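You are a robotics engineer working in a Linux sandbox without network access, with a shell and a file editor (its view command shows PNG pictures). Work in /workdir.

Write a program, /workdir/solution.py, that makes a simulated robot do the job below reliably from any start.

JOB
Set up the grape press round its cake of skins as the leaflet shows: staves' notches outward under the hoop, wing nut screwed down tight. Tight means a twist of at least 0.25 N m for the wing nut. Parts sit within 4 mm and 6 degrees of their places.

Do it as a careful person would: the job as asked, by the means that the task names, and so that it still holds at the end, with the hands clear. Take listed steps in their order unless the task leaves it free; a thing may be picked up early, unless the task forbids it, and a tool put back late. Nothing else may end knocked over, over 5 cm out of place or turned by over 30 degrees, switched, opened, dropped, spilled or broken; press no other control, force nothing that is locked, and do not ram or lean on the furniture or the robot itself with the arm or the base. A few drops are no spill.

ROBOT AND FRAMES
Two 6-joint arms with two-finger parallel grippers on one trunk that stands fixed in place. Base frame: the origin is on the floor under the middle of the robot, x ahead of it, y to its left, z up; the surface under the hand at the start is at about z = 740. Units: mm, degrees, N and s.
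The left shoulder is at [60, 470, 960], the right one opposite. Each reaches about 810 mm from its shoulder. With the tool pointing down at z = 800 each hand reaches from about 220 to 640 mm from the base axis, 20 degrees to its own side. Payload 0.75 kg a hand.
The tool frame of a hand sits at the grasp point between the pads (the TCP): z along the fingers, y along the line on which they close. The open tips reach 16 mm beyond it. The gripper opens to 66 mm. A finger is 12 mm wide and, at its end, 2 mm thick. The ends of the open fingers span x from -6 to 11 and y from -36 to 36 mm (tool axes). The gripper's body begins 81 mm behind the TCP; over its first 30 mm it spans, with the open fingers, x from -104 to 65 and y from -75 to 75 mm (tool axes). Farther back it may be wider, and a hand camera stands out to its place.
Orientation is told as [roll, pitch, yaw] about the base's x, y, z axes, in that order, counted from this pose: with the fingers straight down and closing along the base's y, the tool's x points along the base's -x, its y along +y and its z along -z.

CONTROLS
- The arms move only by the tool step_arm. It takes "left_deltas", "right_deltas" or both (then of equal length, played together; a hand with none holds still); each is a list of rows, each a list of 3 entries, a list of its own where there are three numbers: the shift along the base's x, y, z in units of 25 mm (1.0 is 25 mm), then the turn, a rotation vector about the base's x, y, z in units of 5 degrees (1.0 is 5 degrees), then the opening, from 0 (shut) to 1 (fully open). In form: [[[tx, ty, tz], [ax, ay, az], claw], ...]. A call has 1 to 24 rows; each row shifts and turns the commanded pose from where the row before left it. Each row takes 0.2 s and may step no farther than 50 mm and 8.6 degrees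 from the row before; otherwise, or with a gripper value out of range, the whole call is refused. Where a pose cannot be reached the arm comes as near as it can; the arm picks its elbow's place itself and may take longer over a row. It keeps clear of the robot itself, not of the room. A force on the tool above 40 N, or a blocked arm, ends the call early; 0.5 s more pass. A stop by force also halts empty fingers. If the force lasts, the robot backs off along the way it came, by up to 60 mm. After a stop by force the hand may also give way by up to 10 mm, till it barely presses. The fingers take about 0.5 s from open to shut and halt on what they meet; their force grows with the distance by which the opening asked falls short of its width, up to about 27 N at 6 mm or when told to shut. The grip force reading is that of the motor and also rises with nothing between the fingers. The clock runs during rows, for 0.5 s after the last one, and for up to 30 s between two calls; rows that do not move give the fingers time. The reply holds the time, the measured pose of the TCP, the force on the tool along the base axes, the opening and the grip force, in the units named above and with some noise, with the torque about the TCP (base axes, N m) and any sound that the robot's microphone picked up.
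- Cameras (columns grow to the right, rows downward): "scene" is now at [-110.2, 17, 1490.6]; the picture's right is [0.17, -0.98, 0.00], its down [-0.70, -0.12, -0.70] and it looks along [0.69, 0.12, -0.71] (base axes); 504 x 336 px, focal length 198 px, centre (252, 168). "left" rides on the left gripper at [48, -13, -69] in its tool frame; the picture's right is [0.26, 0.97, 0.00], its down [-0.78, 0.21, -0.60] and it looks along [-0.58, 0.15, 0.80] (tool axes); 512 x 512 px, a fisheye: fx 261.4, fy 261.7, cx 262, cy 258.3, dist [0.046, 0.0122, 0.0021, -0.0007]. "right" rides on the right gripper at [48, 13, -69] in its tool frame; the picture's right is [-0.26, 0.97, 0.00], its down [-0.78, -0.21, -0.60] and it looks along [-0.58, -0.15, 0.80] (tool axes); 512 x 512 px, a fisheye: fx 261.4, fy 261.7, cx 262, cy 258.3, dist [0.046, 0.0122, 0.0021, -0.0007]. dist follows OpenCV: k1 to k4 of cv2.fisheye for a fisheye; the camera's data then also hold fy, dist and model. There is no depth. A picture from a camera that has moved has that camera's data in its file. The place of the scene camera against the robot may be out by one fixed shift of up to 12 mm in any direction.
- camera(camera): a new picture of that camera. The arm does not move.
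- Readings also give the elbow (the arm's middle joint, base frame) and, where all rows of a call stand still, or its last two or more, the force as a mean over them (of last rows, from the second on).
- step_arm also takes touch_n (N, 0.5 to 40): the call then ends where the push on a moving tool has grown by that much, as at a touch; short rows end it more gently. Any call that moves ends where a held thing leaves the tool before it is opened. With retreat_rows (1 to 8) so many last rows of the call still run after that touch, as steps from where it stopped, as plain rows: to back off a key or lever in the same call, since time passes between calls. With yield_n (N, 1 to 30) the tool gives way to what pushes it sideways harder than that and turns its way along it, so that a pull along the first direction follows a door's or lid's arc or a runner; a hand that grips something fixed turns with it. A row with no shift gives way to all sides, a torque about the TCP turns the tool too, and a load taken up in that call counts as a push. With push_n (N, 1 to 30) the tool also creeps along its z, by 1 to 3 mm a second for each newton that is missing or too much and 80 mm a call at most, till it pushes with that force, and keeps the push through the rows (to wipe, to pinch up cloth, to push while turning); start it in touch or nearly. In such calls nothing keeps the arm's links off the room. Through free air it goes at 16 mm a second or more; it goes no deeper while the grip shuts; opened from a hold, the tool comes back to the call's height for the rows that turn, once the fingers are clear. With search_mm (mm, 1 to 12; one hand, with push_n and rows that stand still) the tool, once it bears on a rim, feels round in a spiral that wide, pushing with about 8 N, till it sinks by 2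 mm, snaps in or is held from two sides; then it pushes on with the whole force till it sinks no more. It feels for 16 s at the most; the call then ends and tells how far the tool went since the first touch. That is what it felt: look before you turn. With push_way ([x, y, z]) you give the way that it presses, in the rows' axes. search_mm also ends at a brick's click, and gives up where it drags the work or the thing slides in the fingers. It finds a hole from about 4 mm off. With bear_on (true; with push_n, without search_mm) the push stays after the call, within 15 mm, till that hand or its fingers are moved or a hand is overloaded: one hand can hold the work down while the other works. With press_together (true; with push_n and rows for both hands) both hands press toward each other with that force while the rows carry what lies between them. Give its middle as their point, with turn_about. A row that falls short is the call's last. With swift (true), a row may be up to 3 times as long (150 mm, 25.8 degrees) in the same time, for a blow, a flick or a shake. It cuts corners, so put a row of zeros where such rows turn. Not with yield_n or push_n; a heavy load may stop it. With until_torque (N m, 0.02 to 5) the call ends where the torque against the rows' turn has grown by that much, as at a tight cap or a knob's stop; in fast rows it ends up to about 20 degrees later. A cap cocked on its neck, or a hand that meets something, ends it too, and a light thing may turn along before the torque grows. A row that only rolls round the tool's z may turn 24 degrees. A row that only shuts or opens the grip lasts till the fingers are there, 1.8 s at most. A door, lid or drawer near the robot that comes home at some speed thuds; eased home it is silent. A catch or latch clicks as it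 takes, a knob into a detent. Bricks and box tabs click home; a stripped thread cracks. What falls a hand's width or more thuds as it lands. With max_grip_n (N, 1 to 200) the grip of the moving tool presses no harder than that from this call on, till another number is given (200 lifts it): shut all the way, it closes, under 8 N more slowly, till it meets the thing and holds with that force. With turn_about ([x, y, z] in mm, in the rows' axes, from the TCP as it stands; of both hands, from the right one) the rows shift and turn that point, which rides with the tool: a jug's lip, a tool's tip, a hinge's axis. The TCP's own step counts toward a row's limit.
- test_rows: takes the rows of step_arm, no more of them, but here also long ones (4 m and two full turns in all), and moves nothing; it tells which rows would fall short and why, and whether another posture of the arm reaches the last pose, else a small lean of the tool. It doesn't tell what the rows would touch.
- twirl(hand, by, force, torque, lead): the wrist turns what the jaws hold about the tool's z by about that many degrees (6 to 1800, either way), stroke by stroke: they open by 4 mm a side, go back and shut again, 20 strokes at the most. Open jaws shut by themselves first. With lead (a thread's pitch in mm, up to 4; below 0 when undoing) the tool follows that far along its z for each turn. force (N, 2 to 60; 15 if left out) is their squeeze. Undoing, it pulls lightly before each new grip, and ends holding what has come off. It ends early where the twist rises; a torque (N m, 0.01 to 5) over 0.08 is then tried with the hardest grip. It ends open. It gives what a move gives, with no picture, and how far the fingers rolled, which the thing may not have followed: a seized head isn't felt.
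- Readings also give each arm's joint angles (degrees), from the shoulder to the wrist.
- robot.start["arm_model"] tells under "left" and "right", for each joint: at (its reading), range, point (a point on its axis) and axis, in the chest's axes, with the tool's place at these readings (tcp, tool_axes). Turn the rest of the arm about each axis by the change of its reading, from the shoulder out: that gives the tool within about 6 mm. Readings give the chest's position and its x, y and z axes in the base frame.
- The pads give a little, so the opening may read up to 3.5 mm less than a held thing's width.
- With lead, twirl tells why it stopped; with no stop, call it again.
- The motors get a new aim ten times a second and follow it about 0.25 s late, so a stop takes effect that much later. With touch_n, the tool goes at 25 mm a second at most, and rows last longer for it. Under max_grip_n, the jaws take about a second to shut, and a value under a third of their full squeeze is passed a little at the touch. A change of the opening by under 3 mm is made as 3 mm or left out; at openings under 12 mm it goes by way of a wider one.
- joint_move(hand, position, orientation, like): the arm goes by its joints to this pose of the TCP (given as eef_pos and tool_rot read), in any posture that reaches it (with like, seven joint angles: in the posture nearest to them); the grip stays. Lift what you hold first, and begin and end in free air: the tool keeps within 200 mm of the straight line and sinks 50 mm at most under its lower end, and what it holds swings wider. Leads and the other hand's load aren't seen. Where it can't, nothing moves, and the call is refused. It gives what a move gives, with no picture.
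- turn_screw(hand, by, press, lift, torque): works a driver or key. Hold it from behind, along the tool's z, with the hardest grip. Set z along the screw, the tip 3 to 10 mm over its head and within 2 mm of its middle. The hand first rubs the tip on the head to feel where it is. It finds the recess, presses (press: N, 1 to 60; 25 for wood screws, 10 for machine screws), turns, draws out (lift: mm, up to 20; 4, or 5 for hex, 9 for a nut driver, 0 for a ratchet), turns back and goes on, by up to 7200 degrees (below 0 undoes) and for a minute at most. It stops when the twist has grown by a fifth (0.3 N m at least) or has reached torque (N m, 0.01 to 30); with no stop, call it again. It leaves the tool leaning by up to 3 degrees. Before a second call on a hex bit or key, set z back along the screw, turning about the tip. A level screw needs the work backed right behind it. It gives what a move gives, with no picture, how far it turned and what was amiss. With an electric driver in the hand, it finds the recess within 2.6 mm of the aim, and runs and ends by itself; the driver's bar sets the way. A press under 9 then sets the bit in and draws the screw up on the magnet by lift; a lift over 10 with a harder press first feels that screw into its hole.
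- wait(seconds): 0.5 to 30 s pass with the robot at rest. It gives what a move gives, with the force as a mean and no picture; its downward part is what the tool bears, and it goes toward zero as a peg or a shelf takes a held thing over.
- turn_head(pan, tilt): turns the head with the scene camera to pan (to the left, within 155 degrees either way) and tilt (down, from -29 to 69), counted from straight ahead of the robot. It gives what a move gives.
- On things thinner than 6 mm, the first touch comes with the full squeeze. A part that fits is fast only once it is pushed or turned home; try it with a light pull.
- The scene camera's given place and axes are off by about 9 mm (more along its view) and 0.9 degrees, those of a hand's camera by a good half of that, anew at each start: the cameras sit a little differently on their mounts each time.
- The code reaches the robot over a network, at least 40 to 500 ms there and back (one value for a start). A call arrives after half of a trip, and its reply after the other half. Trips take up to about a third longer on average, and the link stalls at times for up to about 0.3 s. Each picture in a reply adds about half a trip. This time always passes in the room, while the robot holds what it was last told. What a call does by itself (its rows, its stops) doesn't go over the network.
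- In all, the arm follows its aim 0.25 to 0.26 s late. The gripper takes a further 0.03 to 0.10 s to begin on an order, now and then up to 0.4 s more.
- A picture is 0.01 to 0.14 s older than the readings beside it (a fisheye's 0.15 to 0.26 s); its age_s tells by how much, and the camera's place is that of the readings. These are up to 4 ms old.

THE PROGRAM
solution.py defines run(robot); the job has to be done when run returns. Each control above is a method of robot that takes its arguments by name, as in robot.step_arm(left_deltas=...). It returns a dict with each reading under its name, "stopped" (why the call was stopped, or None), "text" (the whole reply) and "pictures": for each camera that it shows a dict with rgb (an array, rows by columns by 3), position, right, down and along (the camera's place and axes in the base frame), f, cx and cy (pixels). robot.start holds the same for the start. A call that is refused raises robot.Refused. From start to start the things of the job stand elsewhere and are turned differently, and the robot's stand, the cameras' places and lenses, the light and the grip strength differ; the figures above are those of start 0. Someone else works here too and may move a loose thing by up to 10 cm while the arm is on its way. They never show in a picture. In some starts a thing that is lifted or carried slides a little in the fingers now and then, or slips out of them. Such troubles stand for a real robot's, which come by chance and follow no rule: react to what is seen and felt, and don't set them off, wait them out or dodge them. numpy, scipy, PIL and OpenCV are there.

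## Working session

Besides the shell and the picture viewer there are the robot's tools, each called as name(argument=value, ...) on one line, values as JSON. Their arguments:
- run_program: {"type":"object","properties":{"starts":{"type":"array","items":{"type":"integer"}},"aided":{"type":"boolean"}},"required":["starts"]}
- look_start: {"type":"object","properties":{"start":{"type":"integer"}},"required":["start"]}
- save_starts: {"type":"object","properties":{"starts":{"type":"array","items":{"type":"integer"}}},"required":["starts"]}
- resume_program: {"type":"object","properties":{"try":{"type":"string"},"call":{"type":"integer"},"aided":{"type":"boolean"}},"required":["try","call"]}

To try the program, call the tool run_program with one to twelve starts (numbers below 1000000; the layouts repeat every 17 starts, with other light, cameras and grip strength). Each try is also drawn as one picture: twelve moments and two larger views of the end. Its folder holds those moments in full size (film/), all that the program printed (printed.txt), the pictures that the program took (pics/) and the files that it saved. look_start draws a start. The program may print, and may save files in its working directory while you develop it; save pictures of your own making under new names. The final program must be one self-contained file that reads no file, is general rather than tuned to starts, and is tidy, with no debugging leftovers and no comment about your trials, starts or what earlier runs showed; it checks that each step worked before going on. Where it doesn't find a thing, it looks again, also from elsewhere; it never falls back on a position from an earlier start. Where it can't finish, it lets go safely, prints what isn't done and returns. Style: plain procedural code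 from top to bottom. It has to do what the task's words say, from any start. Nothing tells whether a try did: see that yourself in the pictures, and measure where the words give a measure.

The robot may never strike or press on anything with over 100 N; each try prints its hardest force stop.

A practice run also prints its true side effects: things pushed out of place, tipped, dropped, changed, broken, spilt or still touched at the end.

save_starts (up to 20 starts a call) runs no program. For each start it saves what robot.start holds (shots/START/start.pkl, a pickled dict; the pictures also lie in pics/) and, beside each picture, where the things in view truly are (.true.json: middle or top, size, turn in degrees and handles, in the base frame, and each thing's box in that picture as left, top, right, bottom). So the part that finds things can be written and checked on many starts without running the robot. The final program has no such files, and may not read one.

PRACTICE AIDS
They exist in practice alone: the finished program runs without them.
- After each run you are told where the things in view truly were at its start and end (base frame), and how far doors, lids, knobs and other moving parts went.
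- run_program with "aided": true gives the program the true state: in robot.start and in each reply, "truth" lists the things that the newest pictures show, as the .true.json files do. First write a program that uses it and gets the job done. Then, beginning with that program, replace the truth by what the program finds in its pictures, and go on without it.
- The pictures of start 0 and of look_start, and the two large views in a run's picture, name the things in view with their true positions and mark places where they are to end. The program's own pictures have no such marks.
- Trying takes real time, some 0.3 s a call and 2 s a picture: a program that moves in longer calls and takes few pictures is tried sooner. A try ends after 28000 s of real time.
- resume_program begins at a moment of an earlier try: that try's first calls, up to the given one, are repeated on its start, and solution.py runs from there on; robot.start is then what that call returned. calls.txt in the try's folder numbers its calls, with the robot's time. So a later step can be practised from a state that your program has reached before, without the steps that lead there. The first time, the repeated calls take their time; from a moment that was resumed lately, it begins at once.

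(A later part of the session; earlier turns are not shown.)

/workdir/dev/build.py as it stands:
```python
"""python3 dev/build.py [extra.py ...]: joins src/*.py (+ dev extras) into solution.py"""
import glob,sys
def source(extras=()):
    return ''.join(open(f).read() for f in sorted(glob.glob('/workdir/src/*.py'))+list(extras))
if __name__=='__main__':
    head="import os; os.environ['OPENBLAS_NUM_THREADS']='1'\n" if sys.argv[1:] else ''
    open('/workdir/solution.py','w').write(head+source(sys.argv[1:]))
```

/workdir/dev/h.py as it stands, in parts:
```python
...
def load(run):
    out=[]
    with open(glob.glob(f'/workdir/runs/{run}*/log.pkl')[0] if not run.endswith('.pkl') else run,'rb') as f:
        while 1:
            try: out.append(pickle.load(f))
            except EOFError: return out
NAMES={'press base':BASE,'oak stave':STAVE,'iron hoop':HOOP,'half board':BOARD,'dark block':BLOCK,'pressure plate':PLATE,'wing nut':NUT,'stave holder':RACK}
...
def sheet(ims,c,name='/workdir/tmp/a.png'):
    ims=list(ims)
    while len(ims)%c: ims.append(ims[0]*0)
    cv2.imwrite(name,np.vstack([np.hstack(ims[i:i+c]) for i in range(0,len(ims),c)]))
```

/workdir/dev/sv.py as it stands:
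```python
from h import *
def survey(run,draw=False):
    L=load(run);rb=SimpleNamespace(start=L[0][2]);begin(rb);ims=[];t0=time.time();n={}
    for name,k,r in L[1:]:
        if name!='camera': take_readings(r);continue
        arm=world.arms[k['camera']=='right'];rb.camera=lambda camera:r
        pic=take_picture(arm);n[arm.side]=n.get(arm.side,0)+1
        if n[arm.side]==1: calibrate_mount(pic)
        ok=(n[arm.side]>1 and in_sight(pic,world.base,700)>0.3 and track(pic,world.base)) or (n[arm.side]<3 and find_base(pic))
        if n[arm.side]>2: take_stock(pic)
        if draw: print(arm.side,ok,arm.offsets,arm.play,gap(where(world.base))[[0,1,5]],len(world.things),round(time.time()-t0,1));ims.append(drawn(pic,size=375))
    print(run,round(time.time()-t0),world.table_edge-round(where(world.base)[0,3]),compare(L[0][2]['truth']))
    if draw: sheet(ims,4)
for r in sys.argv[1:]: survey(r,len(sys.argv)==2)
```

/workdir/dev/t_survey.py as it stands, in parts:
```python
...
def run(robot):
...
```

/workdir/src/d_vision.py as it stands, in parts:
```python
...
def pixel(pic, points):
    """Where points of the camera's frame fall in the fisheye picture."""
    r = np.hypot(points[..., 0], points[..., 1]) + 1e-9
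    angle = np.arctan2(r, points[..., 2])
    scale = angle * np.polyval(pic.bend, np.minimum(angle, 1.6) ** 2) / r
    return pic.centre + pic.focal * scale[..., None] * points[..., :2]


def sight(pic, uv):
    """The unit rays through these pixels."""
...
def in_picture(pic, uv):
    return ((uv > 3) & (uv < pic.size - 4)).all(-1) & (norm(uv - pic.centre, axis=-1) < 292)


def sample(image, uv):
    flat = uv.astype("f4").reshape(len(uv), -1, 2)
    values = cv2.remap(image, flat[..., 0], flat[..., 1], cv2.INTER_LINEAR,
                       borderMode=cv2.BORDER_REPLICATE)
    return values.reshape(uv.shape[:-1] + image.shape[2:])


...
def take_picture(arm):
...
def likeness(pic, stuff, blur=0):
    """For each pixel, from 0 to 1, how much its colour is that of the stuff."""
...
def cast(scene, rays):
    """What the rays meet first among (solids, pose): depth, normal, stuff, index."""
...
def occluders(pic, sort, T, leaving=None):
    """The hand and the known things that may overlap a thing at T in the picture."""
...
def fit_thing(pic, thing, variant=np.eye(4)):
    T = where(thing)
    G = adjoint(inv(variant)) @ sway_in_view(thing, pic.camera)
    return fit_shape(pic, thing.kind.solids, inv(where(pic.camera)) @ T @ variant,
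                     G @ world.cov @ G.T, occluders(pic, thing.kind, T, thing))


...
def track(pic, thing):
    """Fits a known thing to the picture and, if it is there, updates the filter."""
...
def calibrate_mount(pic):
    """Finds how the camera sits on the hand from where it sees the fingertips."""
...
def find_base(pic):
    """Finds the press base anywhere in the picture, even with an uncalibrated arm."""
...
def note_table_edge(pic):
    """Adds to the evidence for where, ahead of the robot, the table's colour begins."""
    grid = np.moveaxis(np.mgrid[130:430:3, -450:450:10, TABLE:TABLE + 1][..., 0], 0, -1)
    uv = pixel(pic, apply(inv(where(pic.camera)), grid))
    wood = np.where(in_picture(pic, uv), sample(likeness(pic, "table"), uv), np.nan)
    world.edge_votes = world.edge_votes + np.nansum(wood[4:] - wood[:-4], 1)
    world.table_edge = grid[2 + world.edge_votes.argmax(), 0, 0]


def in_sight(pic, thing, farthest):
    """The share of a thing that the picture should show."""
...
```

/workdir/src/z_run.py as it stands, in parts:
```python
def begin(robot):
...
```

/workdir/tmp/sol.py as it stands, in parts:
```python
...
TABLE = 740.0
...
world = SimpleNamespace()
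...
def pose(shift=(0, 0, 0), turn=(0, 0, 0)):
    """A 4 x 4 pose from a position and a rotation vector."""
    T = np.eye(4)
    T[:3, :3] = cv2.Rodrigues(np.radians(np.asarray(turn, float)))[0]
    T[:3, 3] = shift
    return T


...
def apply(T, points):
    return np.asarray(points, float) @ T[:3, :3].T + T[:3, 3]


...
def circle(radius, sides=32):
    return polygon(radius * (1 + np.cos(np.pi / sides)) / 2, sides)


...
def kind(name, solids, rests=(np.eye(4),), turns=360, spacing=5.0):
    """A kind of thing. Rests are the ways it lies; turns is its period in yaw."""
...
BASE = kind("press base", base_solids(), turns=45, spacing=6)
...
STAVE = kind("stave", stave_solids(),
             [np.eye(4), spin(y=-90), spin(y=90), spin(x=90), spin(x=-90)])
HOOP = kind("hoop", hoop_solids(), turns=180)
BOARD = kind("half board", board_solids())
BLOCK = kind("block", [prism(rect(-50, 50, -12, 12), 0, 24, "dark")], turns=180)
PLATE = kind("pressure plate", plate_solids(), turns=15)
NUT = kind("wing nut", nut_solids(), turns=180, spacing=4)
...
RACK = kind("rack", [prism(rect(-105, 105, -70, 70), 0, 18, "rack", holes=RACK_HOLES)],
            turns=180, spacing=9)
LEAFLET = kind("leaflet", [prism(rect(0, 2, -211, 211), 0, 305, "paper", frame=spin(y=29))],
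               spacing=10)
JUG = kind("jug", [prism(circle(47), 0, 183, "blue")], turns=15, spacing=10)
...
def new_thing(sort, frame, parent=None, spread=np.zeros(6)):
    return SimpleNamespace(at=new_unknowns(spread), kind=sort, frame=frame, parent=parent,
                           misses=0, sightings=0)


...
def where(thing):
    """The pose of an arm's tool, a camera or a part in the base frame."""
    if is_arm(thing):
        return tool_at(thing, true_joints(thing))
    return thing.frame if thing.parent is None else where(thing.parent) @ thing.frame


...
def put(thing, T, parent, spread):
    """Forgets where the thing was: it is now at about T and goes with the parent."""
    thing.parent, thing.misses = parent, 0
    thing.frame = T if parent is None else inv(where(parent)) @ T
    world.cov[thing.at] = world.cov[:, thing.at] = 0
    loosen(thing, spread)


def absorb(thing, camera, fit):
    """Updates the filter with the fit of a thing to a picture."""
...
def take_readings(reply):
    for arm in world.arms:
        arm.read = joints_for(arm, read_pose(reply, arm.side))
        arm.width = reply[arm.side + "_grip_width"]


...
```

run_program(starts=[23,24,25,26,27,28,29,30,31,32,33], aided=true)

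```text
start 23: the program ran to its end; ended at 46 s after 27 calls; force stops 0; side effects: none; picture: runs/013_start23/film.png
truly, at the start (base frame, mm): press base middle [474.0, -84.0, 840.0], turned -92.0 degrees; oak stave middle [543.0, 133.0, 791.0], turned -8.0 degrees; oak stave middle [585.0, 94.0, 791.0], turned 31.0 degrees; oak stave middle [648.0, 112.0, 791.0], turned 65.0 degrees; oak stave middle [535.0, 263.0, 791.0], turned -160.0 degrees; oak stave middle [364.0, 361.0, 791.0], turned -176.0 degrees; oak stave middle [335.0, -104.0, 791.0], turned 146.0 degrees; oak stave middle [644.0, -39.0, 791.0], turned 52.0 degrees; oak stave middle [582.0, 339.0, 791.0], turned -10.0 degrees; iron hoop middle [380.0, -343.0, 749.0], turned -87.0 degrees; half board middle [594.0, -246.0, 760.0], turned -74.0 degrees; dark block middle [635.0, -395.0, 752.0], turned -62.0 degrees; half board middle [527.0, -359.0, 760.0], turned 70.0 degrees; dark block middle [721.0, -521.0, 752.0], turned 103.0 degrees; pressure plate middle [397.0, -578.0, 750.0], turned 134.0 degrees; wing nut middle [623.0, -111.0, 757.0], turned -115.0 degrees
truly, at the end (base frame, mm): press base middle [474.0, -84.0, 840.0], turned -92.0 degrees; oak stave middle [543.0, 133.0, 791.0], turned -8.0 degrees; oak stave middle [585.0, 94.0, 791.0], turned 31.0 degrees; oak stave middle [648.0, 112.0, 791.0], turned 65.0 degrees; oak stave middle [535.0, 263.0, 791.0], turned -160.0 degrees; oak stave middle [364.0, 361.0, 791.0], turned -176.0 degrees; oak stave middle [335.0, -104.0, 791.0], turned 146.0 degrees; oak stave middle [644.0, -39.0, 791.0], turned 52.0 degrees; oak stave middle [582.0, 339.0, 791.0], turned -10.0 degrees; iron hoop middle [380.0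, -343.0, 749.0], turned -87.0 degrees; half board middle [594.0, -246.0, 760.0], turned -74.0 degrees; dark block middle [635.0, -395.0, 752.0], turned -62.0 degrees; half board middle [527.0, -359.0, 760.0], turned 70.0 degrees; dark block middle [721.0, -521.0, 752.0], turned 103.0 degrees; pressure plate middle [397.0, -578.0, 750.0], turned 134.0 degrees; wing nut middle [623.0, -111.0, 757.0], turned -115.0 degrees

start 24: the program ran to its end; ended at 54 s after 27 calls; force stops 0; side effects: none; picture: runs/013_start24/film.png
truly, at the start (base frame, mm): press base middle [499.0, -86.0, 840.0], turned 3.0 degrees; oak stave middle [395.0, 110.0, 796.0], turned -90.0 degrees; oak stave middle [314.0, 225.0, 791.0], turned 179.0 degrees; oak stave middle [574.0, 195.0, 791.0], turned -170.0 degrees; oak stave middle [490.0, 355.0, 791.0], turned 41.0 degrees; oak stave middle [537.0, 178.0, 791.0], turned 23.0 degrees; oak stave middle [563.0, 249.0, 791.0], turned 112.0 degrees; oak stave middle [556.0, 110.0, 791.0], turned -155.0 degrees; oak stave middle [509.0, 53.0, 791.0], turned 103.0 degrees; iron hoop middle [389.0, -303.0, 749.0], turned -93.0 degrees; half board middle [590.0, -271.0, 760.0], turned -102.0 degrees; dark block middle [553.0, -356.0, 752.0], turned -178.0 degrees; half board middle [650.0, -380.0, 760.0], turned 176.0 degrees; dark block middle [559.0, -539.0, 752.0], turned -40.0 degrees; pressure plate middle [345.0, -531.0, 750.0], turned 20.0 degrees; wing nut middle [618.0, 223.0, 757.0], turned -95.0 degrees
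truly, at the end (base frame, mm): press base middle [499.0, -86.0, 840.0], turned 3.0 degrees; oak stave middle [395.0, 110.0, 796.0], turned -90.0 degrees; oak stave middle [314.0, 225.0, 791.0], turned 179.0 degrees; oak stave middle [574.0, 195.0, 791.0], turned -170.0 degrees; oak stave middle [490.0, 355.0, 791.0], turned 41.0 degrees; oak stave middle [537.0, 178.0, 791.0], turned 23.0 degrees; oak stave middle [563.0, 249.0, 791.0], turned 112.0 degrees; oak stave middle [556.0, 110.0, 791.0], turned -155.0 degrees; oak stave middle [509.0, 53.0, 791.0], turned 103.0 degrees; iron hoop middle [389.0, -303.0, 749.0], turned -93.0 degrees; half board middle [590.0, -271.0, 760.0], turned -102.0 degrees; dark block middle [553.0, -356.0, 752.0], turned -178.0 degrees; half board middle [650.0, -380.0, 760.0], turned 176.0 degrees; dark block middle [559.0, -539.0, 752.0], turned -40.0 degrees; pressure plate middle [345.0, -531.0, 750.0], turned 20.0 degrees; wing nut middle [618.0, 223.0, 757.0], turned -95.0 degrees

start 25: the program ran to its end; ended at 46 s after 27 calls; force stops 0; side effects: none; picture: runs/013_start25/film.png
truly, at the start (base frame, mm): press base middle [415.0, -8.0, 840.0], turned -2.0 degrees; oak stave middle [493.0, 144.0, 791.0], turned 164.0 degrees; oak stave middle [610.0, 355.0, 791.0], turned 127.0 degrees; oak stave middle [474.0, 359.0, 791.0], turned 117.0 degrees; oak stave middle [591.0, 257.0, 791.0], turned -44.0 degrees; oak stave middle [594.0, -4.0, 791.0], turned -8.0 degrees; oak stave middle [383.0, 149.0, 791.0], turned 178.0 degrees; oak stave middle [596.0, 86.0, 791.0], turned -123.0 degrees; oak stave middle [445.0, 158.0, 791.0], turned -71.0 degrees; iron hoop middle [332.0, -238.0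, 749.0], turned 90.0 degrees; half board middle [567.0, -100.0, 760.0], turned 175.0 degrees; dark block middle [612.0, -352.0, 752.0], turned 116.0 degrees; half board middle [512.0, -300.0, 760.0], turned -11.0 degrees; dark block middle [486.0, -445.0, 752.0], turned -9.0 degrees; pressure plate middle [312.0, -405.0, 750.0], turned -7.0 degrees; wing nut middle [559.0, 187.0, 757.0], turned 102.0 degrees
truly, at the end (base frame, mm): press base middle [415.0, -8.0, 840.0], turned -2.0 degrees; oak stave middle [493.0, 144.0, 791.0], turned 164.0 degrees; oak stave middle [610.0, 355.0, 791.0], turned 127.0 degrees; oak stave middle [474.0, 359.0, 791.0], turned 117.0 degrees; oak stave middle [591.0, 257.0, 791.0], turned -44.0 degrees; oak stave middle [594.0, -4.0, 791.0], turned -8.0 degrees; oak stave middle [383.0, 149.0, 791.0], turned 178.0 degrees; oak stave middle [596.0, 86.0, 791.0], turned -123.0 degrees; oak stave middle [445.0, 158.0, 791.0], turned -71.0 degrees; iron hoop middle [332.0, -238.0, 749.0], turned 90.0 degrees; half board middle [567.0, -100.0, 760.0], turned 175.0 degrees; dark block middle [612.0, -352.0, 752.0], turned 116.0 degrees; half board middle [512.0, -300.0, 760.0], turned -11.0 degrees; dark block middle [486.0, -445.0, 752.0], turned -9.0 degrees; pressure plate middle [312.0, -405.0, 750.0], turned -7.0 degrees; wing nut middle [559.0, 187.0, 757.0], turned 102.0 degrees

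start 26: the program ran to its end; ended at 50 s after 27 calls; force stops 0; side effects: none; picture: runs/013_start26/film.png
truly, at the start (base frame, mm): press base middle [535.0, 10.0, 840.0], turned -90.0 degrees; oak stave middle [381.0, -36.0, 791.0], turned 15.0 degrees; oak stave middle [474.0, 492.0, 791.0], turned 49.0 degrees; oak stave middle [445.0, 314.0, 796.0], turned -90.0 degrees; oak stave middle [621.0, 434.0, 791.0], turned 83.0 degrees; oak stave middle [675.0, 30.0, 791.0], turned 97.0 degrees; oak stave middle [391.0, 79.0, 791.0], turned 176.0 degrees; oak stave middle [358.0, 151.0, 791.0], turned -166.0 degrees; oak stave middle [511.0, 438.0, 791.0], turned 0.0 degrees; iron hoop middle [419.0, -254.0, 749.0], turned -83.0 degrees; half board middle [595.0, -170.0, 760.0], turned 86.0 degrees; dark block middle [685.0, -262.0, 752.0], turned 134.0 degrees; half board middle [568.0, -305.0, 760.0], turned 90.0 degrees; dark block middle [655.0, -421.0, 752.0], turned 38.0 degrees; pressure plate middle [401.0, -412.0, 750.0], turned 20.0 degrees; wing nut middle [623.0, 272.0, 757.0], turned -58.0 degrees
truly, at the end (base frame, mm): press base middle [535.0, 10.0, 840.0], turned -90.0 degrees; oak stave middle [381.0, -36.0, 791.0], turned 15.0 degrees; oak stave middle [474.0, 492.0, 791.0], turned 49.0 degrees; oak stave middle [445.0, 314.0, 796.0], turned -90.0 degrees; oak stave middle [621.0, 434.0, 791.0], turned 83.0 degrees; oak stave middle [675.0, 30.0, 791.0], turned 97.0 degrees; oak stave middle [391.0, 79.0, 791.0], turned 176.0 degrees; oak stave middle [358.0, 151.0, 791.0], turned -166.0 degrees; oak stave middle [511.0, 438.0, 791.0], turned 0.0 degrees; iron hoop middle [419.0, -254.0, 749.0], turned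 -83.0 degrees; half board middle [595.0, -170.0, 760.0], turned 86.0 degrees; dark block middle [685.0, -262.0, 752.0], turned 134.0 degrees; half board middle [568.0, -305.0, 760.0], turned 90.0 degrees; dark block middle [655.0, -421.0, 752.0], turned 38.0 degrees; pressure plate middle [401.0, -412.0, 750.0], turned 20.0 degrees; wing nut middle [623.0, 272.0, 757.0], turned -58.0 degrees

start 27: the program ran to its end; ended at 46 s after 27 calls; force stops 0; side effects: none; picture: runs/013_start27/film.png
truly, at the start (base frame, mm): press base middle [483.0, 46.0, 840.0], turned -170.0 degrees; oak stave middle [242.0, 374.0, 746.0], turned 4.0 degrees; oak stave middle [315.0, 32.0, 791.0], turned -85.0 degrees; oak stave middle [440.0, 460.0, 791.0], turned 95.0 degrees; oak stave middle [323.0, 434.0, 791.0], turned -77.0 degrees; oak stave middle [513.0, 400.0, 791.0], turned -155.0 degrees; oak stave middle [655.0, 226.0, 791.0], turned -158.0 degrees; oak stave middle [525.0, 194.0, 791.0], turned -69.0 degrees; oak stave middle [490.0, 245.0, 791.0], turned 154.0 degrees; iron hoop middle [312.0, -224.0, 749.0], turned -94.0 degrees; half board middle [513.0, -165.0, 760.0], turned 1.0 degrees; dark block middle [535.0, -481.0, 752.0], turned -7.0 degrees; half board middle [506.0, -320.0, 760.0], turned 86.0 degrees; dark block middle [302.0, -371.0, 752.0], turned -21.0 degrees; pressure plate middle [311.0, -478.0, 750.0], turned 179.0 degrees; wing nut middle [543.0, 267.0, 757.0], turned 74.0 degrees
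truly, at the end (base frame, mm): press base middle [483.0, 46.0, 840.0], turned -170.0 degrees; oak stave middle [242.0, 374.0, 746.0], turned 4.0 degrees; oak stave middle [315.0, 32.0, 791.0], turned -85.0 degrees; oak stave middle [440.0, 460.0, 791.0], turned 95.0 degrees; oak stave middle [323.0, 434.0, 791.0], turned -77.0 degrees; oak stave middle [513.0, 400.0, 791.0], turned -155.0 degrees; oak stave middle [655.0, 226.0, 791.0], turned -158.0 degrees; oak stave middle [525.0, 194.0, 791.0], turned -69.0 degrees; oak stave middle [490.0, 245.0, 791.0], turned 154.0 degrees; iron hoop middle [312.0, -224.0, 749.0], turned -94.0 degrees; half board middle [513.0, -165.0, 760.0], turned 1.0 degrees; dark block middle [535.0, -481.0, 752.0], turned -7.0 degrees; half board middle [506.0, -320.0, 760.0], turned 86.0 degrees; dark block middle [302.0, -371.0, 752.0], turned -21.0 degrees; pressure plate middle [311.0, -478.0, 750.0], turned 179.0 degrees; wing nut middle [543.0, 267.0, 757.0], turned 74.0 degrees

start 28: the program ran to its end; ended at 57 s after 27 calls; force stops 0; side effects: none; picture: runs/013_start28/film.png
truly, at the start (base frame, mm): press base middle [435.0, -90.0, 840.0], turned -90.0 degrees; oak stave middle [414.0, 342.0, 791.0], turned 42.0 degrees; oak stave middle [247.0, 6.0, 791.0], turned -85.0 degrees; oak stave middle [269.0, -87.0, 791.0], turned 107.0 degrees; oak stave middle [254.0, 327.0, 791.0], turned -132.0 degrees; oak stave middle [583.0, 178.0, 791.0], turned -128.0 degrees; oak stave middle [514.0, 373.0, 791.0], turned 112.0 degrees; oak stave middle [292.0, -12.0, 791.0], turned 169.0 degrees; oak stave middle [579.0, -59.0, 791.0], turned 1.0 degrees; iron hoop middle [328.0, -322.0,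 749.0], turned -85.0 degrees; half board middle [547.0, -271.0, 760.0], turned 79.0 degrees; dark block middle [462.0, -503.0, 752.0], turned -44.0 degrees; half board middle [533.0, -374.0, 760.0], turned -78.0 degrees; dark block middle [634.0, -515.0, 752.0], turned -128.0 degrees; pressure plate middle [342.0, -540.0, 750.0], turned -52.0 degrees; wing nut middle [500.0, 84.0, 757.0], turned 81.0 degrees
truly, at the end (base frame, mm): press base middle [435.0, -90.0, 840.0], turned -90.0 degrees; oak stave middle [414.0, 342.0, 791.0], turned 42.0 degrees; oak stave middle [247.0, 6.0, 791.0], turned -85.0 degrees; oak stave middle [269.0, -87.0, 791.0], turned 107.0 degrees; oak stave middle [254.0, 327.0, 791.0], turned -132.0 degrees; oak stave middle [583.0, 178.0, 791.0], turned -128.0 degrees; oak stave middle [514.0, 373.0, 791.0], turned 112.0 degrees; oak stave middle [292.0, -12.0, 791.0], turned 169.0 degrees; oak stave middle [579.0, -59.0, 791.0], turned 1.0 degrees; iron hoop middle [328.0, -322.0, 749.0], turned -85.0 degrees; half board middle [547.0, -271.0, 760.0], turned 79.0 degrees; dark block middle [462.0, -503.0, 752.0], turned -44.0 degrees; half board middle [533.0, -374.0, 760.0], turned -78.0 degrees; dark block middle [634.0, -515.0, 752.0], turned -128.0 degrees; pressure plate middle [342.0, -540.0, 750.0], turned -52.0 degrees; wing nut middle [500.0, 84.0, 757.0], turned 81.0 degrees

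start 29: the program ran to its end; ended at 52 s after 27 calls; force stops 0; side effects: none; picture: runs/013_start29/film.png
truly, at the start (base frame, mm): press base middle [461.0, -22.0, 840.0], turned -98.0 degrees; oak stave middle [311.0, 18.0, 791.0], turned -76.0 degrees; oak stave middle [645.0, 313.0, 791.0], turned -72.0 degrees; oak stave middle [577.0, 336.0, 791.0], turned 58.0 degrees; oak stave middle [397.0, 381.0, 791.0], turned 104.0 degrees; oak stave middle [623.0, 63.0, 791.0], turned -160.0 degrees; oak stave middle [303.0, 269.0, 791.0], turned -11.0 degrees; oak stave middle [587.0, 118.0, 791.0], turned 100.0 degrees; oak stave middle [456.0, 371.0, 791.0], turned 135.0 degrees; iron hoop middle [362.0, -255.0, 749.0], turned -100.0 degrees; half board middle [548.0, -197.0, 760.0], turned -75.0 degrees; dark block middle [724.0, -363.0, 752.0], turned -113.0 degrees; half board middle [527.0, -336.0, 760.0], turned 29.0 degrees; dark block middle [635.0, -537.0, 752.0], turned 86.0 degrees; pressure plate middle [380.0, -441.0, 750.0], turned 18.0 degrees; wing nut middle [571.0, 237.0, 757.0], turned 73.0 degrees
truly, at the end (base frame, mm): press base middle [461.0, -22.0, 840.0], turned -98.0 degrees; oak stave middle [311.0, 18.0, 791.0], turned -76.0 degrees; oak stave middle [645.0, 313.0, 791.0], turned -72.0 degrees; oak stave middle [577.0, 336.0, 791.0], turned 58.0 degrees; oak stave middle [397.0, 381.0, 791.0], turned 104.0 degrees; oak stave middle [623.0, 63.0, 791.0], turned -160.0 degrees; oak stave middle [303.0, 269.0, 791.0], turned -11.0 degrees; oak stave middle [587.0, 118.0, 791.0], turned 100.0 degrees; oak stave middle [456.0, 371.0, 791.0], turned 135.0 degrees; iron hoop middle [362.0, -255.0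, 749.0], turned -100.0 degrees; half board middle [548.0, -197.0, 760.0], turned -75.0 degrees; dark block middle [724.0, -363.0, 752.0], turned -113.0 degrees; half board middle [527.0, -336.0, 760.0], turned 29.0 degrees; dark block middle [635.0, -537.0, 752.0], turned 86.0 degrees; pressure plate middle [380.0, -441.0, 750.0], turned 18.0 degrees; wing nut middle [571.0, 237.0, 757.0], turned 73.0 degrees

start 30: the program ran to its end; ended at 47 s after 27 calls; force stops 0; side effects: none; picture: runs/013_start30/film.png
truly, at the start (base frame, mm): press base middle [474.0, -107.0, 840.0], turned -1.0 degrees; oak stave middle [461.0, 38.0, 791.0], turned -23.0 degrees; oak stave middle [334.0, -86.0, 791.0], turned 89.0 degrees; oak stave middle [602.0, 262.0, 791.0], turned -139.0 degrees; oak stave middle [522.0, 261.0, 791.0], turned -127.0 degrees; oak stave middle [540.0, 308.0, 791.0], turned -116.0 degrees; oak stave middle [410.0, 45.0, 791.0], turned 20.0 degrees; oak stave middle [508.0, 184.0, 791.0], turned 117.0 degrees; oak stave middle [332.0, 26.0, 791.0], turned -112.0 degrees; iron hoop middle [351.0, -335.0, 749.0], turned -85.0 degrees; half board middle [507.0, -262.0, 760.0], turned -85.0 degrees; dark block middle [629.0, -372.0, 752.0], turned -105.0 degrees; half board middle [514.0, -384.0, 760.0], turned -75.0 degrees; dark block middle [620.0, -525.0, 752.0], turned -58.0 degrees; pressure plate middle [425.0, -526.0, 750.0], turned 26.0 degrees; wing nut middle [567.0, 49.0, 757.0], turned 73.0 degrees
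truly, at the end (base frame, mm): press base middle [474.0, -107.0, 840.0], turned -1.0 degrees; oak stave middle [461.0, 38.0, 791.0], turned -23.0 degrees; oak stave middle [334.0, -86.0, 791.0], turned 89.0 degrees; oak stave middle [602.0, 262.0, 791.0], turned -139.0 degrees; oak stave middle [522.0, 261.0, 791.0], turned -127.0 degrees; oak stave middle [540.0, 308.0, 791.0], turned -116.0 degrees; oak stave middle [410.0, 45.0, 791.0], turned 20.0 degrees; oak stave middle [508.0, 184.0, 791.0], turned 117.0 degrees; oak stave middle [332.0, 26.0, 791.0], turned -112.0 degrees; iron hoop middle [351.0, -335.0, 749.0], turned -85.0 degrees; half board middle [507.0, -262.0, 760.0], turned -85.0 degrees; dark block middle [629.0, -372.0, 752.0], turned -105.0 degrees; half board middle [514.0, -384.0, 760.0], turned -75.0 degrees; dark block middle [620.0, -525.0, 752.0], turned -58.0 degrees; pressure plate middle [425.0, -526.0, 750.0], turned 26.0 degrees; wing nut middle [567.0, 49.0, 757.0], turned 73.0 degrees

start 31: the program ran to its end; ended at 47 s after 27 calls; force stops 0; side effects: none; picture: runs/013_start31/film.png
truly, at the start (base frame, mm): press base middle [508.0, -42.0, 840.0], turned -87.0 degrees; oak stave middle [372.0, 64.0, 791.0], turned -13.0 degrees; oak stave middle [311.0, 304.0, 791.0], turned -163.0 degrees; oak stave middle [319.0, 93.0, 791.0], turned -155.0 degrees; oak stave middle [483.0, 410.0, 791.0], turned 131.0 degrees; oak stave middle [581.0, 103.0, 791.0], turned -84.0 degrees; oak stave middle [361.0, -21.0, 791.0], turned -50.0 degrees; oak stave middle [464.0, 107.0, 791.0], turned 108.0 degrees; oak stave middle [578.0, 193.0, 791.0], turned -35.0 degrees; iron hoop middle [381.0, -278.0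, 749.0], turned -94.0 degrees; half board middle [601.0, -222.0, 760.0], turned -92.0 degrees; dark block middle [606.0, -418.0, 752.0], turned 43.0 degrees; half board middle [647.0, -318.0, 760.0], turned 108.0 degrees; dark block middle [485.0, -463.0, 752.0], turned -16.0 degrees; pressure plate middle [372.0, -448.0, 750.0], turned 80.0 degrees; wing nut middle [571.0, 265.0, 757.0], turned 22.0 degrees
truly, at the end (base frame, mm): press base middle [508.0, -42.0, 840.0], turned -87.0 degrees; oak stave middle [372.0, 64.0, 791.0], turned -13.0 degrees; oak stave middle [311.0, 304.0, 791.0], turned -163.0 degrees; oak stave middle [319.0, 93.0, 791.0], turned -155.0 degrees; oak stave middle [483.0, 410.0, 791.0], turned 131.0 degrees; oak stave middle [581.0, 103.0, 791.0], turned -84.0 degrees; oak stave middle [361.0, -21.0, 791.0], turned -50.0 degrees; oak stave middle [464.0, 107.0, 791.0], turned 108.0 degrees; oak stave middle [578.0, 193.0, 791.0], turned -35.0 degrees; iron hoop middle [381.0, -278.0, 749.0], turned -94.0 degrees; half board middle [601.0, -222.0, 760.0], turned -92.0 degrees; dark block middle [606.0, -418.0, 752.0], turned 43.0 degrees; half board middle [647.0, -318.0, 760.0], turned 108.0 degrees; dark block middle [485.0, -463.0, 752.0], turned -16.0 degrees; pressure plate middle [372.0, -448.0, 750.0], turned 80.0 degrees; wing nut middle [571.0, 265.0, 757.0], turned 22.0 degrees

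start 32: the program ran to its end; ended at 49 s after 27 calls; force stops 0; side effects: none; picture: runs/013_start32/film.png
truly, at the start (base frame, mm): press base middle [421.0, -38.0, 840.0], turned -90.0 degrees; oak stave middle [330.0, 113.0, 791.0], turned 177.0 degrees; oak stave middle [434.0, 331.0, 791.0], turned 5.0 degrees; oak stave middle [276.0, -41.0, 791.0], turned -157.0 degrees; oak stave middle [438.0, 132.0, 791.0], turned 15.0 degrees; oak stave middle [415.0, 442.0, 791.0], turned -171.0 degrees; oak stave middle [281.0, 65.0, 791.0], turned -89.0 degrees; oak stave middle [273.0, 418.0, 791.0], turned 101.0 degrees; oak stave middle [562.0, 223.0, 791.0], turned 125.0 degrees; iron hoop middle [284.0, -264.0, 749.0], turned -102.0 degrees; half board middle [445.0, -201.0, 760.0], turned -100.0 degrees; dark block middle [514.0, -444.0, 752.0], turned 83.0 degrees; half board middle [450.0, -302.0, 760.0], turned -93.0 degrees; dark block middle [432.0, -430.0, 752.0], turned -54.0 degrees; pressure plate middle [305.0, -503.0, 750.0], turned -166.0 degrees; wing nut middle [543.0, 313.0, 757.0], turned -152.0 degrees
truly, at the end (base frame, mm): press base middle [421.0, -38.0, 840.0], turned -90.0 degrees; oak stave middle [330.0, 113.0, 791.0], turned 177.0 degrees; oak stave middle [434.0, 331.0, 791.0], turned 5.0 degrees; oak stave middle [276.0, -41.0, 791.0], turned -157.0 degrees; oak stave middle [438.0, 132.0, 791.0], turned 15.0 degrees; oak stave middle [415.0, 442.0, 791.0], turned -171.0 degrees; oak stave middle [281.0, 65.0, 791.0], turned -89.0 degrees; oak stave middle [273.0, 418.0, 791.0], turned 101.0 degrees; oak stave middle [562.0, 223.0, 791.0], turned 125.0 degrees; iron hoop middle [284.0,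 -264.0, 749.0], turned -102.0 degrees; half board middle [445.0, -201.0, 760.0], turned -100.0 degrees; dark block middle [514.0, -444.0, 752.0], turned 83.0 degrees; half board middle [450.0, -302.0, 760.0], turned -93.0 degrees; dark block middle [432.0, -430.0, 752.0], turned -54.0 degrees; pressure plate middle [305.0, -503.0, 750.0], turned -166.0 degrees; wing nut middle [543.0, 313.0, 757.0], turned -152.0 degrees

start 33: the program ran to its end; ended at 51 s after 27 calls; force stops 0; side effects: none; picture: runs/013_start33/film.png
truly, at the start (base frame, mm): press base middle [420.0, 103.0, 840.0], turned -90.0 degrees; oak stave middle [613.0, 323.0, 791.0], turned -174.0 degrees; oak stave middle [390.0, 260.0, 791.0], turned -148.0 degrees; oak stave middle [311.0, 547.0, 791.0], turned -28.0 degrees; oak stave middle [274.0, 233.0, 791.0], turned 9.0 degrees; oak stave middle [487.0, 270.0, 791.0], turned 71.0 degrees; oak stave middle [629.0, 271.0, 791.0], turned -92.0 degrees; oak stave middle [593.0, 195.0, 791.0], turned 72.0 degrees; oak stave middle [335.0, 234.0, 791.0], turned 96.0 degrees; iron hoop middle [379.0, -134.0, 749.0], turned -86.0 degrees; half board middle [604.0, -53.0, 760.0], turned 180.0 degrees; dark block middle [589.0, -242.0, 752.0], turned -19.0 degrees; half board middle [621.0, -389.0, 760.0], turned -127.0 degrees; dark block middle [384.0, -358.0, 752.0], turned -69.0 degrees; pressure plate middle [293.0, -300.0, 750.0], turned -100.0 degrees; wing nut middle [499.0, 338.0, 757.0], turned 96.0 degrees
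truly, at the end (base frame, mm): press base middle [420.0, 103.0, 840.0], turned -90.0 degrees; oak stave middle [613.0, 323.0, 791.0], turned -174.0 degrees; oak stave middle [390.0, 260.0, 791.0], turned -148.0 degrees; oak stave middle [311.0, 547.0, 791.0], turned -28.0 degrees; oak stave middle [274.0, 233.0, 791.0], turned 9.0 degrees; oak stave middle [487.0, 270.0, 791.0], turned 71.0 degrees; oak stave middle [629.0, 271.0, 791.0], turned -92.0 degrees; oak stave middle [593.0, 195.0, 791.0], turned 72.0 degrees; oak stave middle [335.0, 234.0, 791.0], turned 96.0 degrees; iron hoop middle [379.0, -134.0, 749.0], turned -86.0 degrees; half board middle [604.0, -53.0, 760.0], turned 180.0 degrees; dark block middle [589.0, -242.0, 752.0], turned -19.0 degrees; half board middle [621.0, -389.0, 760.0], turned -127.0 degrees; dark block middle [384.0, -358.0, 752.0], turned -69.0 degrees; pressure plate middle [293.0, -300.0, 750.0], turned -100.0 degrees; wing nut middle [499.0, 338.0, 757.0], turned 96.0 degrees
```

```bash
cd /workdir; cat >> dev/h.py <<'E'
import io
KINDS={k.name:k for k in (BASE,STAVE,HOOP,BOARD,BLOCK,PLATE,NUT,RACK,LEAFLET,JUG)}
E
python3 - <<'E'
p='/workdir/dev/sv.py';s=open(p).read()
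s=s.replace("    if draw: sheet","    pickle.dump((L[0][2]['truth'],world.table_edge,where(world.base),[(t.kind.name,where(t)) for t in world.things]),open(f'tmp/lay{int(run.split(\"start\")[1])%17}.pkl','wb'))\n    if draw: sheet")
open(p,'w').write(s)
E
(python3 dev/sv.py 012_start{17..22} 013_start{23,24,25} > tmp/o1 2>&1 & python3 dev/sv.py 013_start{26..33} > tmp/o2 2>&1; wait); cat tmp/o1 tmp/o2 | sed -E 's/ (st|ho|ha|bl|wi|pr)\(([-0-9,]*)\) / /g; s/ (st|ho|ha|bl|wi|pr)\(([-0-9,]*)\) / /g'
```

```text
012_start17 34 -210.0 st(3,-11,-0) st(-0,-14,-1) bl(-10,-15,-1) MISS dark block [470.0, -478.0, 752.0] leaf[675.  38.]-0#4 rack[383. 277.]89#5 EXTRA stav[692. 149.]-52#1 jug[ 791. -402.]-2#2
012_start18 44 -190.0 st(0,2,1) st(-0,3,1) st(-0,3,-1)? ha(4,1,0)? pr(3,-0,0)? leaf[703.   7.]-1#4 rack[431. 240.]90#5 jug[ 854. -429.]1#2
012_start19 33 14.0 MISS oak stave [364.0, 379.0, 791.0] MISS oak stave [223.0, -50.0, 791.0] MISS iron hoop [272.0, -273.0, 749.0] MISS dark block [305.0, -527.0, 752.0] pr(-3,-7,0)? leaf[589. -78.]-0#4
012_start20 47 -263.0 st(4,-4,-0) st(3,-4,-0)? st(5,-4,0) ha(1,-6,-1) wi(4,-4,1)? leaf[677. -68.]5#4 rack[386. 234.]90#5
012_start21 23 -238.0 st(6,-2,1) st(7,-1,-179) bl(5,-4,-0) MISS dark block [599.0, -432.0, 752.0] wi(6,-1,0)? leaf[737. -62.]10#4 rack[438. 237.]90#5 jug[ 856. -436.]0#2
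012_start22 45 -262.0 st(1,0,-1) st(1,2,4)? bl(3,-1,0) wi(1,1,0)? rack[432. 339.]90#5 leaf[707.  79.]-2#4
013_start23 45 -218.0 st(-6,-2,-0)? st(18,3,21)L? st(-6,-4,-4) bl(-4,-3,0)? MISS dark block [721.0, -521.0, 752.0] MISS wing nut [623.0, -111.0, 757.0] leaf[ 693. -173.]-1#5 rack[425. 186.]-90#4
013_start24 44 -240.0 st(-32,-18,-168) MISS oak stave [537.0, 178.0, 791.0] st(6,-1,-1)? bl(7,-3,-0) ha(8,-2,0)? bl(24,-17,1)? MISS wing nut [618.0, 223.0, 757.0] leaf[691. -64.]5#4 rack[437. 187.]90#4 EXTRA stav[610. 181.]45#1
013_start25 34 -202.0 st(7,2,-0) st(6,-1,-1) bl(1,-3,-1)? wi(6,1,-1) leaf[683. -30.]11#4 rack[389. 290.]90#4
013_start26 27 -229.0 st(-6,1,1) MISS oak stave [675.0, 30.0, 791.0] ho(-4,-0,0) MISS dark block [685.0, -262.0, 752.0] MISS dark block [655.0, -421.0, 752.0] leaf[743.  53.]-6#4 rack[475. 290.]90#5 EXTRA stav[437. 316.]-89#3 jug[ 898. -379.]-3#2
013_start27 26 -272.0 st(0,-1,158)L st(0,-1,0) ho(-1,-2,-0) bl(-2,-3,0) leaf[640. -60.]-1#4 rack[382. 287.]90#5 EXTRA stav[201. 401.]177#1
013_start28 43 -226.0 st(-4,-5,-1) st(-4,-5,-0) st(-3,-9,-2)? bl(0,-19,-1)? MISS dark block [634.0, -515.0, 752.0] leaf[675. -68.]-3#4 rack[381. 182.]89#5 EXTRA stav[567. 182.]-131#1
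013_start29 43 -201.0 st(5,-0,-174)? MISS oak stave [623.0, 63.0, 791.0] ho(4,-3,-0) MISS dark block [724.0, -363.0, 752.0] MISS dark block [635.0, -537.0, 752.0] rack[437. 236.]90#5 leaf[717.   8.]-10#3 EXTRA stav[628.  60.]-179#1 EXTRA stav[ 643. -601.]-12#1
013_start30 37 -264.0 st(-2,-7,-1) st(-4,-6,-0) MISS dark block [629.0, -372.0, 752.0] MISS dark block [620.0, -525.0, 752.0] MISS wing nut [567.0, 49.0, 757.0] leaf[632. -75.]2#4 rack[378. 185.]89#4
013_start31 45 -244.0 st(3,-5,-2) st(-3,-13,168)L? ho(-3,-9,-1) MISS dark block [606.0, -418.0, 752.0] ha(-4,-14,-1)? bl(8,-16,-0)? leaf[729. -40.]-4#4 rack[437. 230.]89#5 jug[ 845. -448.]-0#2
013_start32 39 -223.0 st(-6,-4,1) MISS oak stave [281.0, 65.0, 791.0] MISS oak stave [273.0, 418.0, 791.0] MISS iron hoop [284.0, -264.0, 749.0] MISS dark block [514.0, -444.0, 752.0] pr(0,-6,0)? leaf[857. -92.]178#1 leaf[567. -81.]-3#2
013_start33 23 -206.0 st(7,-1,-177) MISS oak stave [629.0, 271.0, 791.0] ha(3,-7,-0) pr(-1,-4,0) leaf[683. 111.]3#3 rack[388. 384.]-91#3 EXTRA stav[339. 230.]95#2
```

```bash
cd /workdir; cat > dev/bl.py <<'E'
from h import *
ims=[];T=[]
for run in ['012_start17','012_start21','013_start23','013_start26','013_start29','013_start30','013_start31','013_start32','012_start19']:
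    L=load(run);rb=SimpleNamespace(start=L[0][2]);begin(rb);n={};truth=L[0][2]['truth'];prof=0
    for name,k,r in L[1:]:
        if name!='camera': take_readings(r);continue
        arm=world.arms[k['camera']=='right'];rb.camera=lambda camera:r
        pic=take_picture(arm);n[arm.side]=n.get(arm.side,0)+1
        if n[arm.side]==1: calibrate_mount(pic)
        ok=(n[arm.side]>1 and in_sight(pic,world.base,700)>0.3 and track(pic,world.base)) or (n[arm.side]<3 and find_base(pic))
        if n[arm.side]>2: note_table_edge(pic)
        if arm.side=='right' and n['right']>2:
            for t in truth:
                if t['name']=='dark block':
                    uv=pixel(pic,apply(inv(where(pic.camera)),t['centre']));M=np.array([[1.2,0,48-1.2*uv[0]],[0,1.2,48-1.2*uv[1]]])
                    a=cv2.warpAffine(pic.smooth[:,:,::-1],M,(96,96));b=cv2.warpAffine(likeness(pic,'dark'),M,(96,96))*255
                    ims+=[np.hstack([a,np.dstack([b]*3)]).astype('u1')]
    print(run,round(where(world.base)[0,3]),world.table_edge,(world.edge_votes[::3]).round().astype(int))
sheet(ims,8)
E
python3 dev/bl.py
```

```text
012_start17 419 208.0 [ -5  -1  -1   3  -4   2  22  42 100  46   0  -3  -5  -4 -12   1  -2  -9 -16 -50 -72 -41 -25 -23 -11 -10  -8 -15   8  10   0  -6]
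012_start21 506 268.0 [  1   0   1  -4  -1   0   0   0   1   2  -3   1   1   0  77 113  51  -3  -6  -9 -28 -38   1   4  12  14 -53 -45 -18 -15 -15 -32]
013_start23 474 256.0 [ -2  -1   0   2   2  -5   0   1  -3  -3  16  62  90  97 133  -2  -8  -9 -13 -10 -19  -2   2 -63 -49 -42 -23 -27 -19  -5  -8  -8]
013_start26 535 304.0 [ -6  -3   1  -1  -1   0   0   2   2  -4  -4   0   5  -9   3  12  -3  13 154 170  62 -12  -9 -15 -36 -18 -30 -20   8   4 -76  12]
013_start29 468 265.0 [  3  -5  -2  -1  -2  -1   0   4   0  -6   0   1  -4  19 232 125 -11 -15 -32 -20  14  28  17  -2 -21 -62 -98 -51 -26 -16 -12  -5]
013_start30 476 214.0 [ -1  -1   1   2  11  20  21  12  65  76   1  -7 -13  -8 -10 -10 -28 -36 -53 -50 -27   1  -9  -2   3   7  -4 -17 -22  -4 -16 -18]
013_start31 511 268.0 [  3  -6  -4  -1  -1  -1   0   2  -2  -1  -2  -1   2  37  78  91  -5  -7  -9 -11 -30 -15 -21  -4   2  -2 -61 -36  -1   8   3   6]
013_start32 421 397.0 [ -3  -1   9  11  -1   3  24  34  18  -6  -9  -6 -28 -55  -7   4   4   6   6  -1 -11 -20 -13   2   7   4  -9  -7 -10  50  14 -41]
012_start19 371 379.0 [ -3  -2   3  32  15   1   6  16  23   6  -7 -15 -12 -19 -21 -21  -9  -6  -9  -7  -3  -3 -19   5  -6  -9  12  57  30  -2  -6  -1]
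```

View /workdir/tmp/a.png

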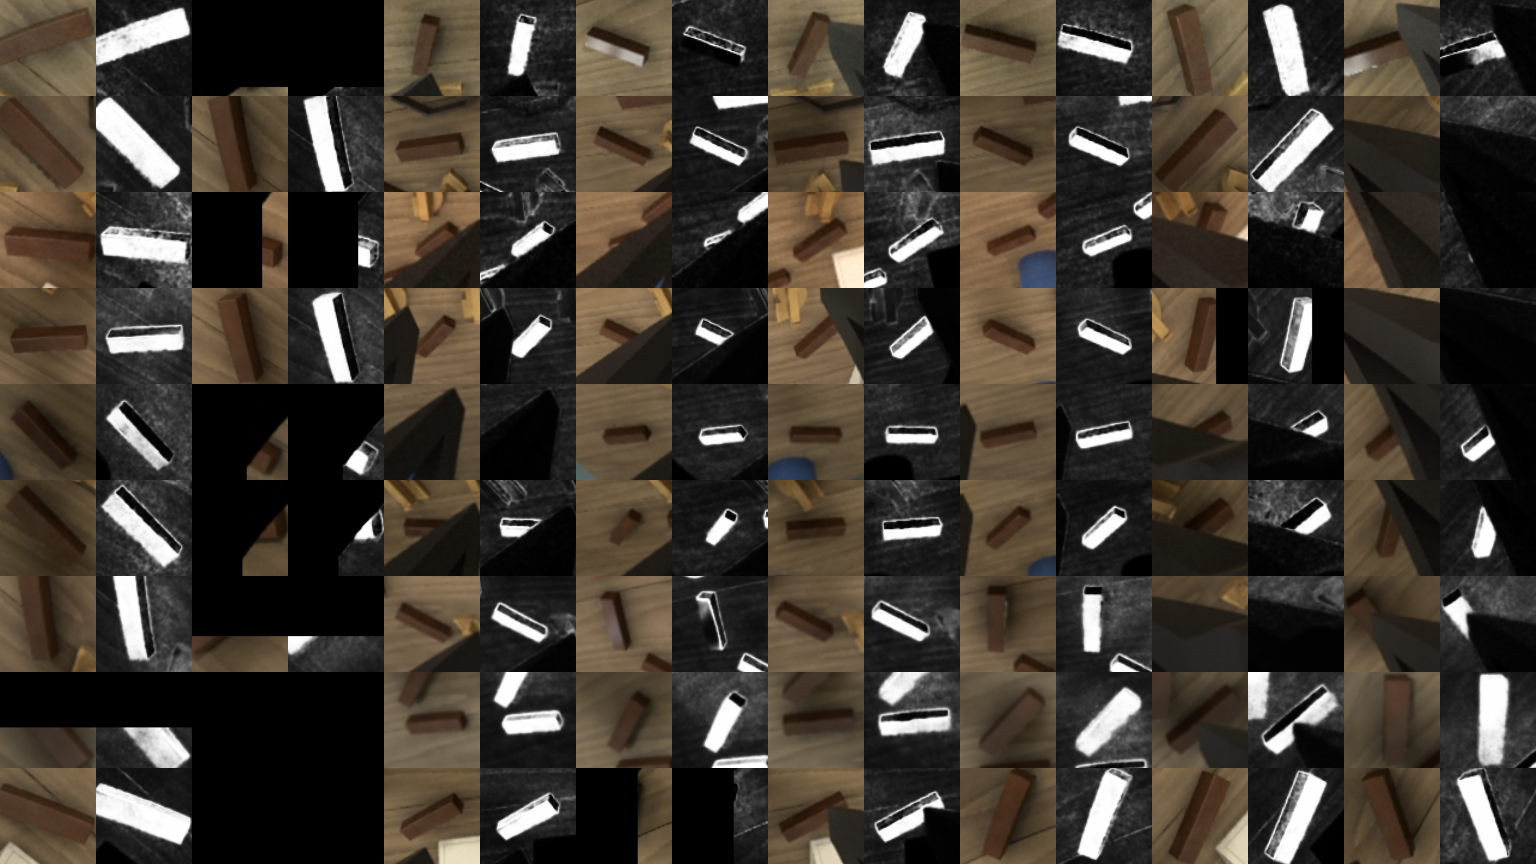

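```bash
cd /workdir; python3 - <<'E'
p='src/d_vision.py';s=open(p).read()
s=s.replace('''    wood = np.where(in_picture(pic, uv), sample(likeness(pic, "table"), uv), np.nan)
    world.edge_votes = world.edge_votes + np.nansum(wood[4:] - wood[:-4], 1)
    world.table_edge = grid[2 + world.edge_votes.argmax(), 0, 0]
''','''    seen = in_picture(pic, uv)
    world.edge_votes += np.array([seen * (sample(likeness(pic, "table"), uv) > 0.5), seen]).sum(2)
    share = world.edge_votes[0] / (world.edge_votes[1] + 20)
    world.table_edge = grid[np.argmax(share > 0.45 * share.max()), 0, 0]
''')
open(p,'w').write(s)
E
cat > dev/ti.py <<'E'
from h import *
D={}
for run in sys.argv[2:]:
    L=load(run);rb=SimpleNamespace(start=L[0][2]);begin(rb);n={};truth=L[0][2]['truth'];lay=pickle.load(open(f'tmp/lay{int(run.split("start")[1])%17}.pkl','rb'))
    for name,k,r in L[1:]:
        if name!='camera': take_readings(r);continue
        arm=world.arms[k['camera']=='right'];rb.camera=lambda camera:r
        pic=take_picture(arm);n[arm.side]=n.get(arm.side,0)+1
        if n[arm.side]==1: calibrate_mount(pic)
        ok=(n[arm.side]>1 and in_sight(pic,world.base,700)>0.3 and track(pic,world.base)) or (n[arm.side]<3 and find_base(pic))
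        if n[arm.side]>2:
            note_table_edge(pic)
            if len(world.things)==1:
                for t in truth:
                    k=NAMES.get(t['name'])
                    if k in (STAVE,BLOCK,BOARD,NUT,HOOP,PLATE) and not t['tilt']:
                        T=pose((*t['centre'][:2],TABLE),(0,0,t['yaw']))@pose(-k.middle*[1,1,0]);th=new_thing(k,T);world.things.append(th);put(th,T,None,[2,2,.3,.2,.2,1])
            for th in world.things[1:]:
                if in_sight(pic,th,500)>.6:
                    f=fit_thing(pic,th)
                    if f and f.edges>.4:
                        absorb(th,pic.camera,f);c=pixel(pic,apply(f.view,th.kind.middle));g=(np.mgrid[-50:50:2,-50:50:2].reshape(2,-1).T+c);g=g[in_picture(pic,g)]
                        sc=[(th.kind.solids,f.view)]+occluders(pic,th.kind,where(th),th)
                        rs=[cast(sc,sight(pic,g+o)) for o in ((0,0),(2,2),(2,-2),(-2,2),(-2,-2))]
                        m=np.all([(r[3]==0)&((r[1]*rs[0][1]).sum(1)>.9) for r in rs],0);up=(rs[0][1]@where(pic.camera)[2,:3])>.7
                        for u in (0,1):
                            if (m&(up==u)).sum()>4: D.setdefault((th.kind.stuff,u),[]).append(np.median(sample(pic.tint,g[m&(up==u)]),0))
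    print(run[-2:],world.table_edge-round(where(world.base)[0,3]),end='; ')
pickle.dump(D,open(f'tmp/ti{sys.argv[1]}.pkl','wb'))
E
(python3 dev/ti.py 1 012_start{17..22} 013_start{23,24,25} & python3 dev/ti.py 2 013_start{26..33} ; wait); python3 - <<'E'
import pickle,numpy as np,cv2
np.set_printoptions(precision=2,suppress=True)
a,b=[pickle.load(open(f'/workdir/tmp/ti{k}.pkl','rb')) for k in '12']
print()
im=np.full((700,1400,3),255,'u1');col={'dark':(0,0,0),'oak':(0,0,255),'pine':(0,200,200),'iron':(255,0,0),'red':(255,0,255),'brass':(0,160,0)}
for k in sorted(a):
    v=np.array(a[k]+b.get(k,[]));print(k,len(v),*np.quantile(v,[.03,.25,.5,.75,.97],axis=0).T)
    for p in v:
        for o,(x,y) in enumerate(((p[0],p[1]),(p[0],p[2]/2.5+.4))): cv2.circle(im,(int(700*o+200+x*500),int(450-y*450)),2+k[1]*2,col[k[0]],1)
cv2.imwrite('/workdir/tmp/a.png',im)
E
```

```text
26 -228.0; 27 -272.0; 28 -224.0; 29 -200.0; 30 -263.0; 31 -246.0; 32 -216.0; 33 -209.0; 17 -208.0; 18 -189.0; 19 -201.0; 20 -263.0; 21 -238.0; 22 -260.0; 23 -215.0; 24 -237.0; 25 -203.0; 
('brass', 0) 29 [0.15 0.16 0.18 0.19 0.22] [0.8  0.84 0.92 1.   1.13] [-1.11 -0.84 -0.69 -0.6  -0.5 ]
('brass', 1) 14 [0.06 0.06 0.07 0.07 0.09] [0.58 0.59 0.62 0.63 0.65] [-0.07  0.01  0.11  0.13  0.22]
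('dark', 0) 48 [0.18 0.26 0.3  0.32 0.38] [0.17 0.27 0.32 0.39 0.47] [-1.77 -1.48 -1.3  -0.99 -0.73]
('dark', 1) 59 [0.1  0.14 0.15 0.17 0.23] [-0.05  0.01  0.02  0.04  0.11] [-0.65 -0.57 -0.46 -0.39 -0.25]
('iron', 0) 37 [-0.01  0.    0.01  0.04  0.1 ] [-0.09 -0.05 -0.03  0.01  0.16] [-1.77 -1.48 -1.16 -1.07 -0.9 ]
('iron', 1) 32 [-0.08 -0.07 -0.06 -0.05 -0.04] [-0.17 -0.16 -0.15 -0.13 -0.09] [-0.8  -0.54 -0.38 -0.28 -0.18]
('oak', 0) 376 [0.14 0.23 0.25 0.27 0.31] [0.09 0.19 0.24 0.28 0.43] [-1.26 -0.8  -0.57 -0.43 -0.24]
('oak', 1) 5 [0.17 0.19 0.19 0.22 0.23] [0.07 0.07 0.07 0.15 0.35] [-1.57 -0.9  -0.46 -0.43 -0.28]
('pine', 0) 65 [0.06 0.08 0.08 0.09 0.13] [0.21 0.23 0.25 0.27 0.35] [-0.6  -0.2  -0.11 -0.01  0.1 ]
('pine', 1) 84 [0.04 0.04 0.06 0.07 0.08] [0.17 0.19 0.2  0.22 0.25] [-0.25  0.02  0.14  0.27  0.37]
('red', 0) 2 [0.99 1.02 1.04 1.07 1.1 ] [0.05 0.05 0.06 0.06 0.07] [-1.93 -1.84 -1.74 -1.64 -1.55]
('red', 1) 38 [0.5  0.56 0.59 0.64 0.68] [-0.22 -0.16 -0.14 -0.11 -0.07] [-0.49 -0.33 -0.19 -0.08  0.06]
```

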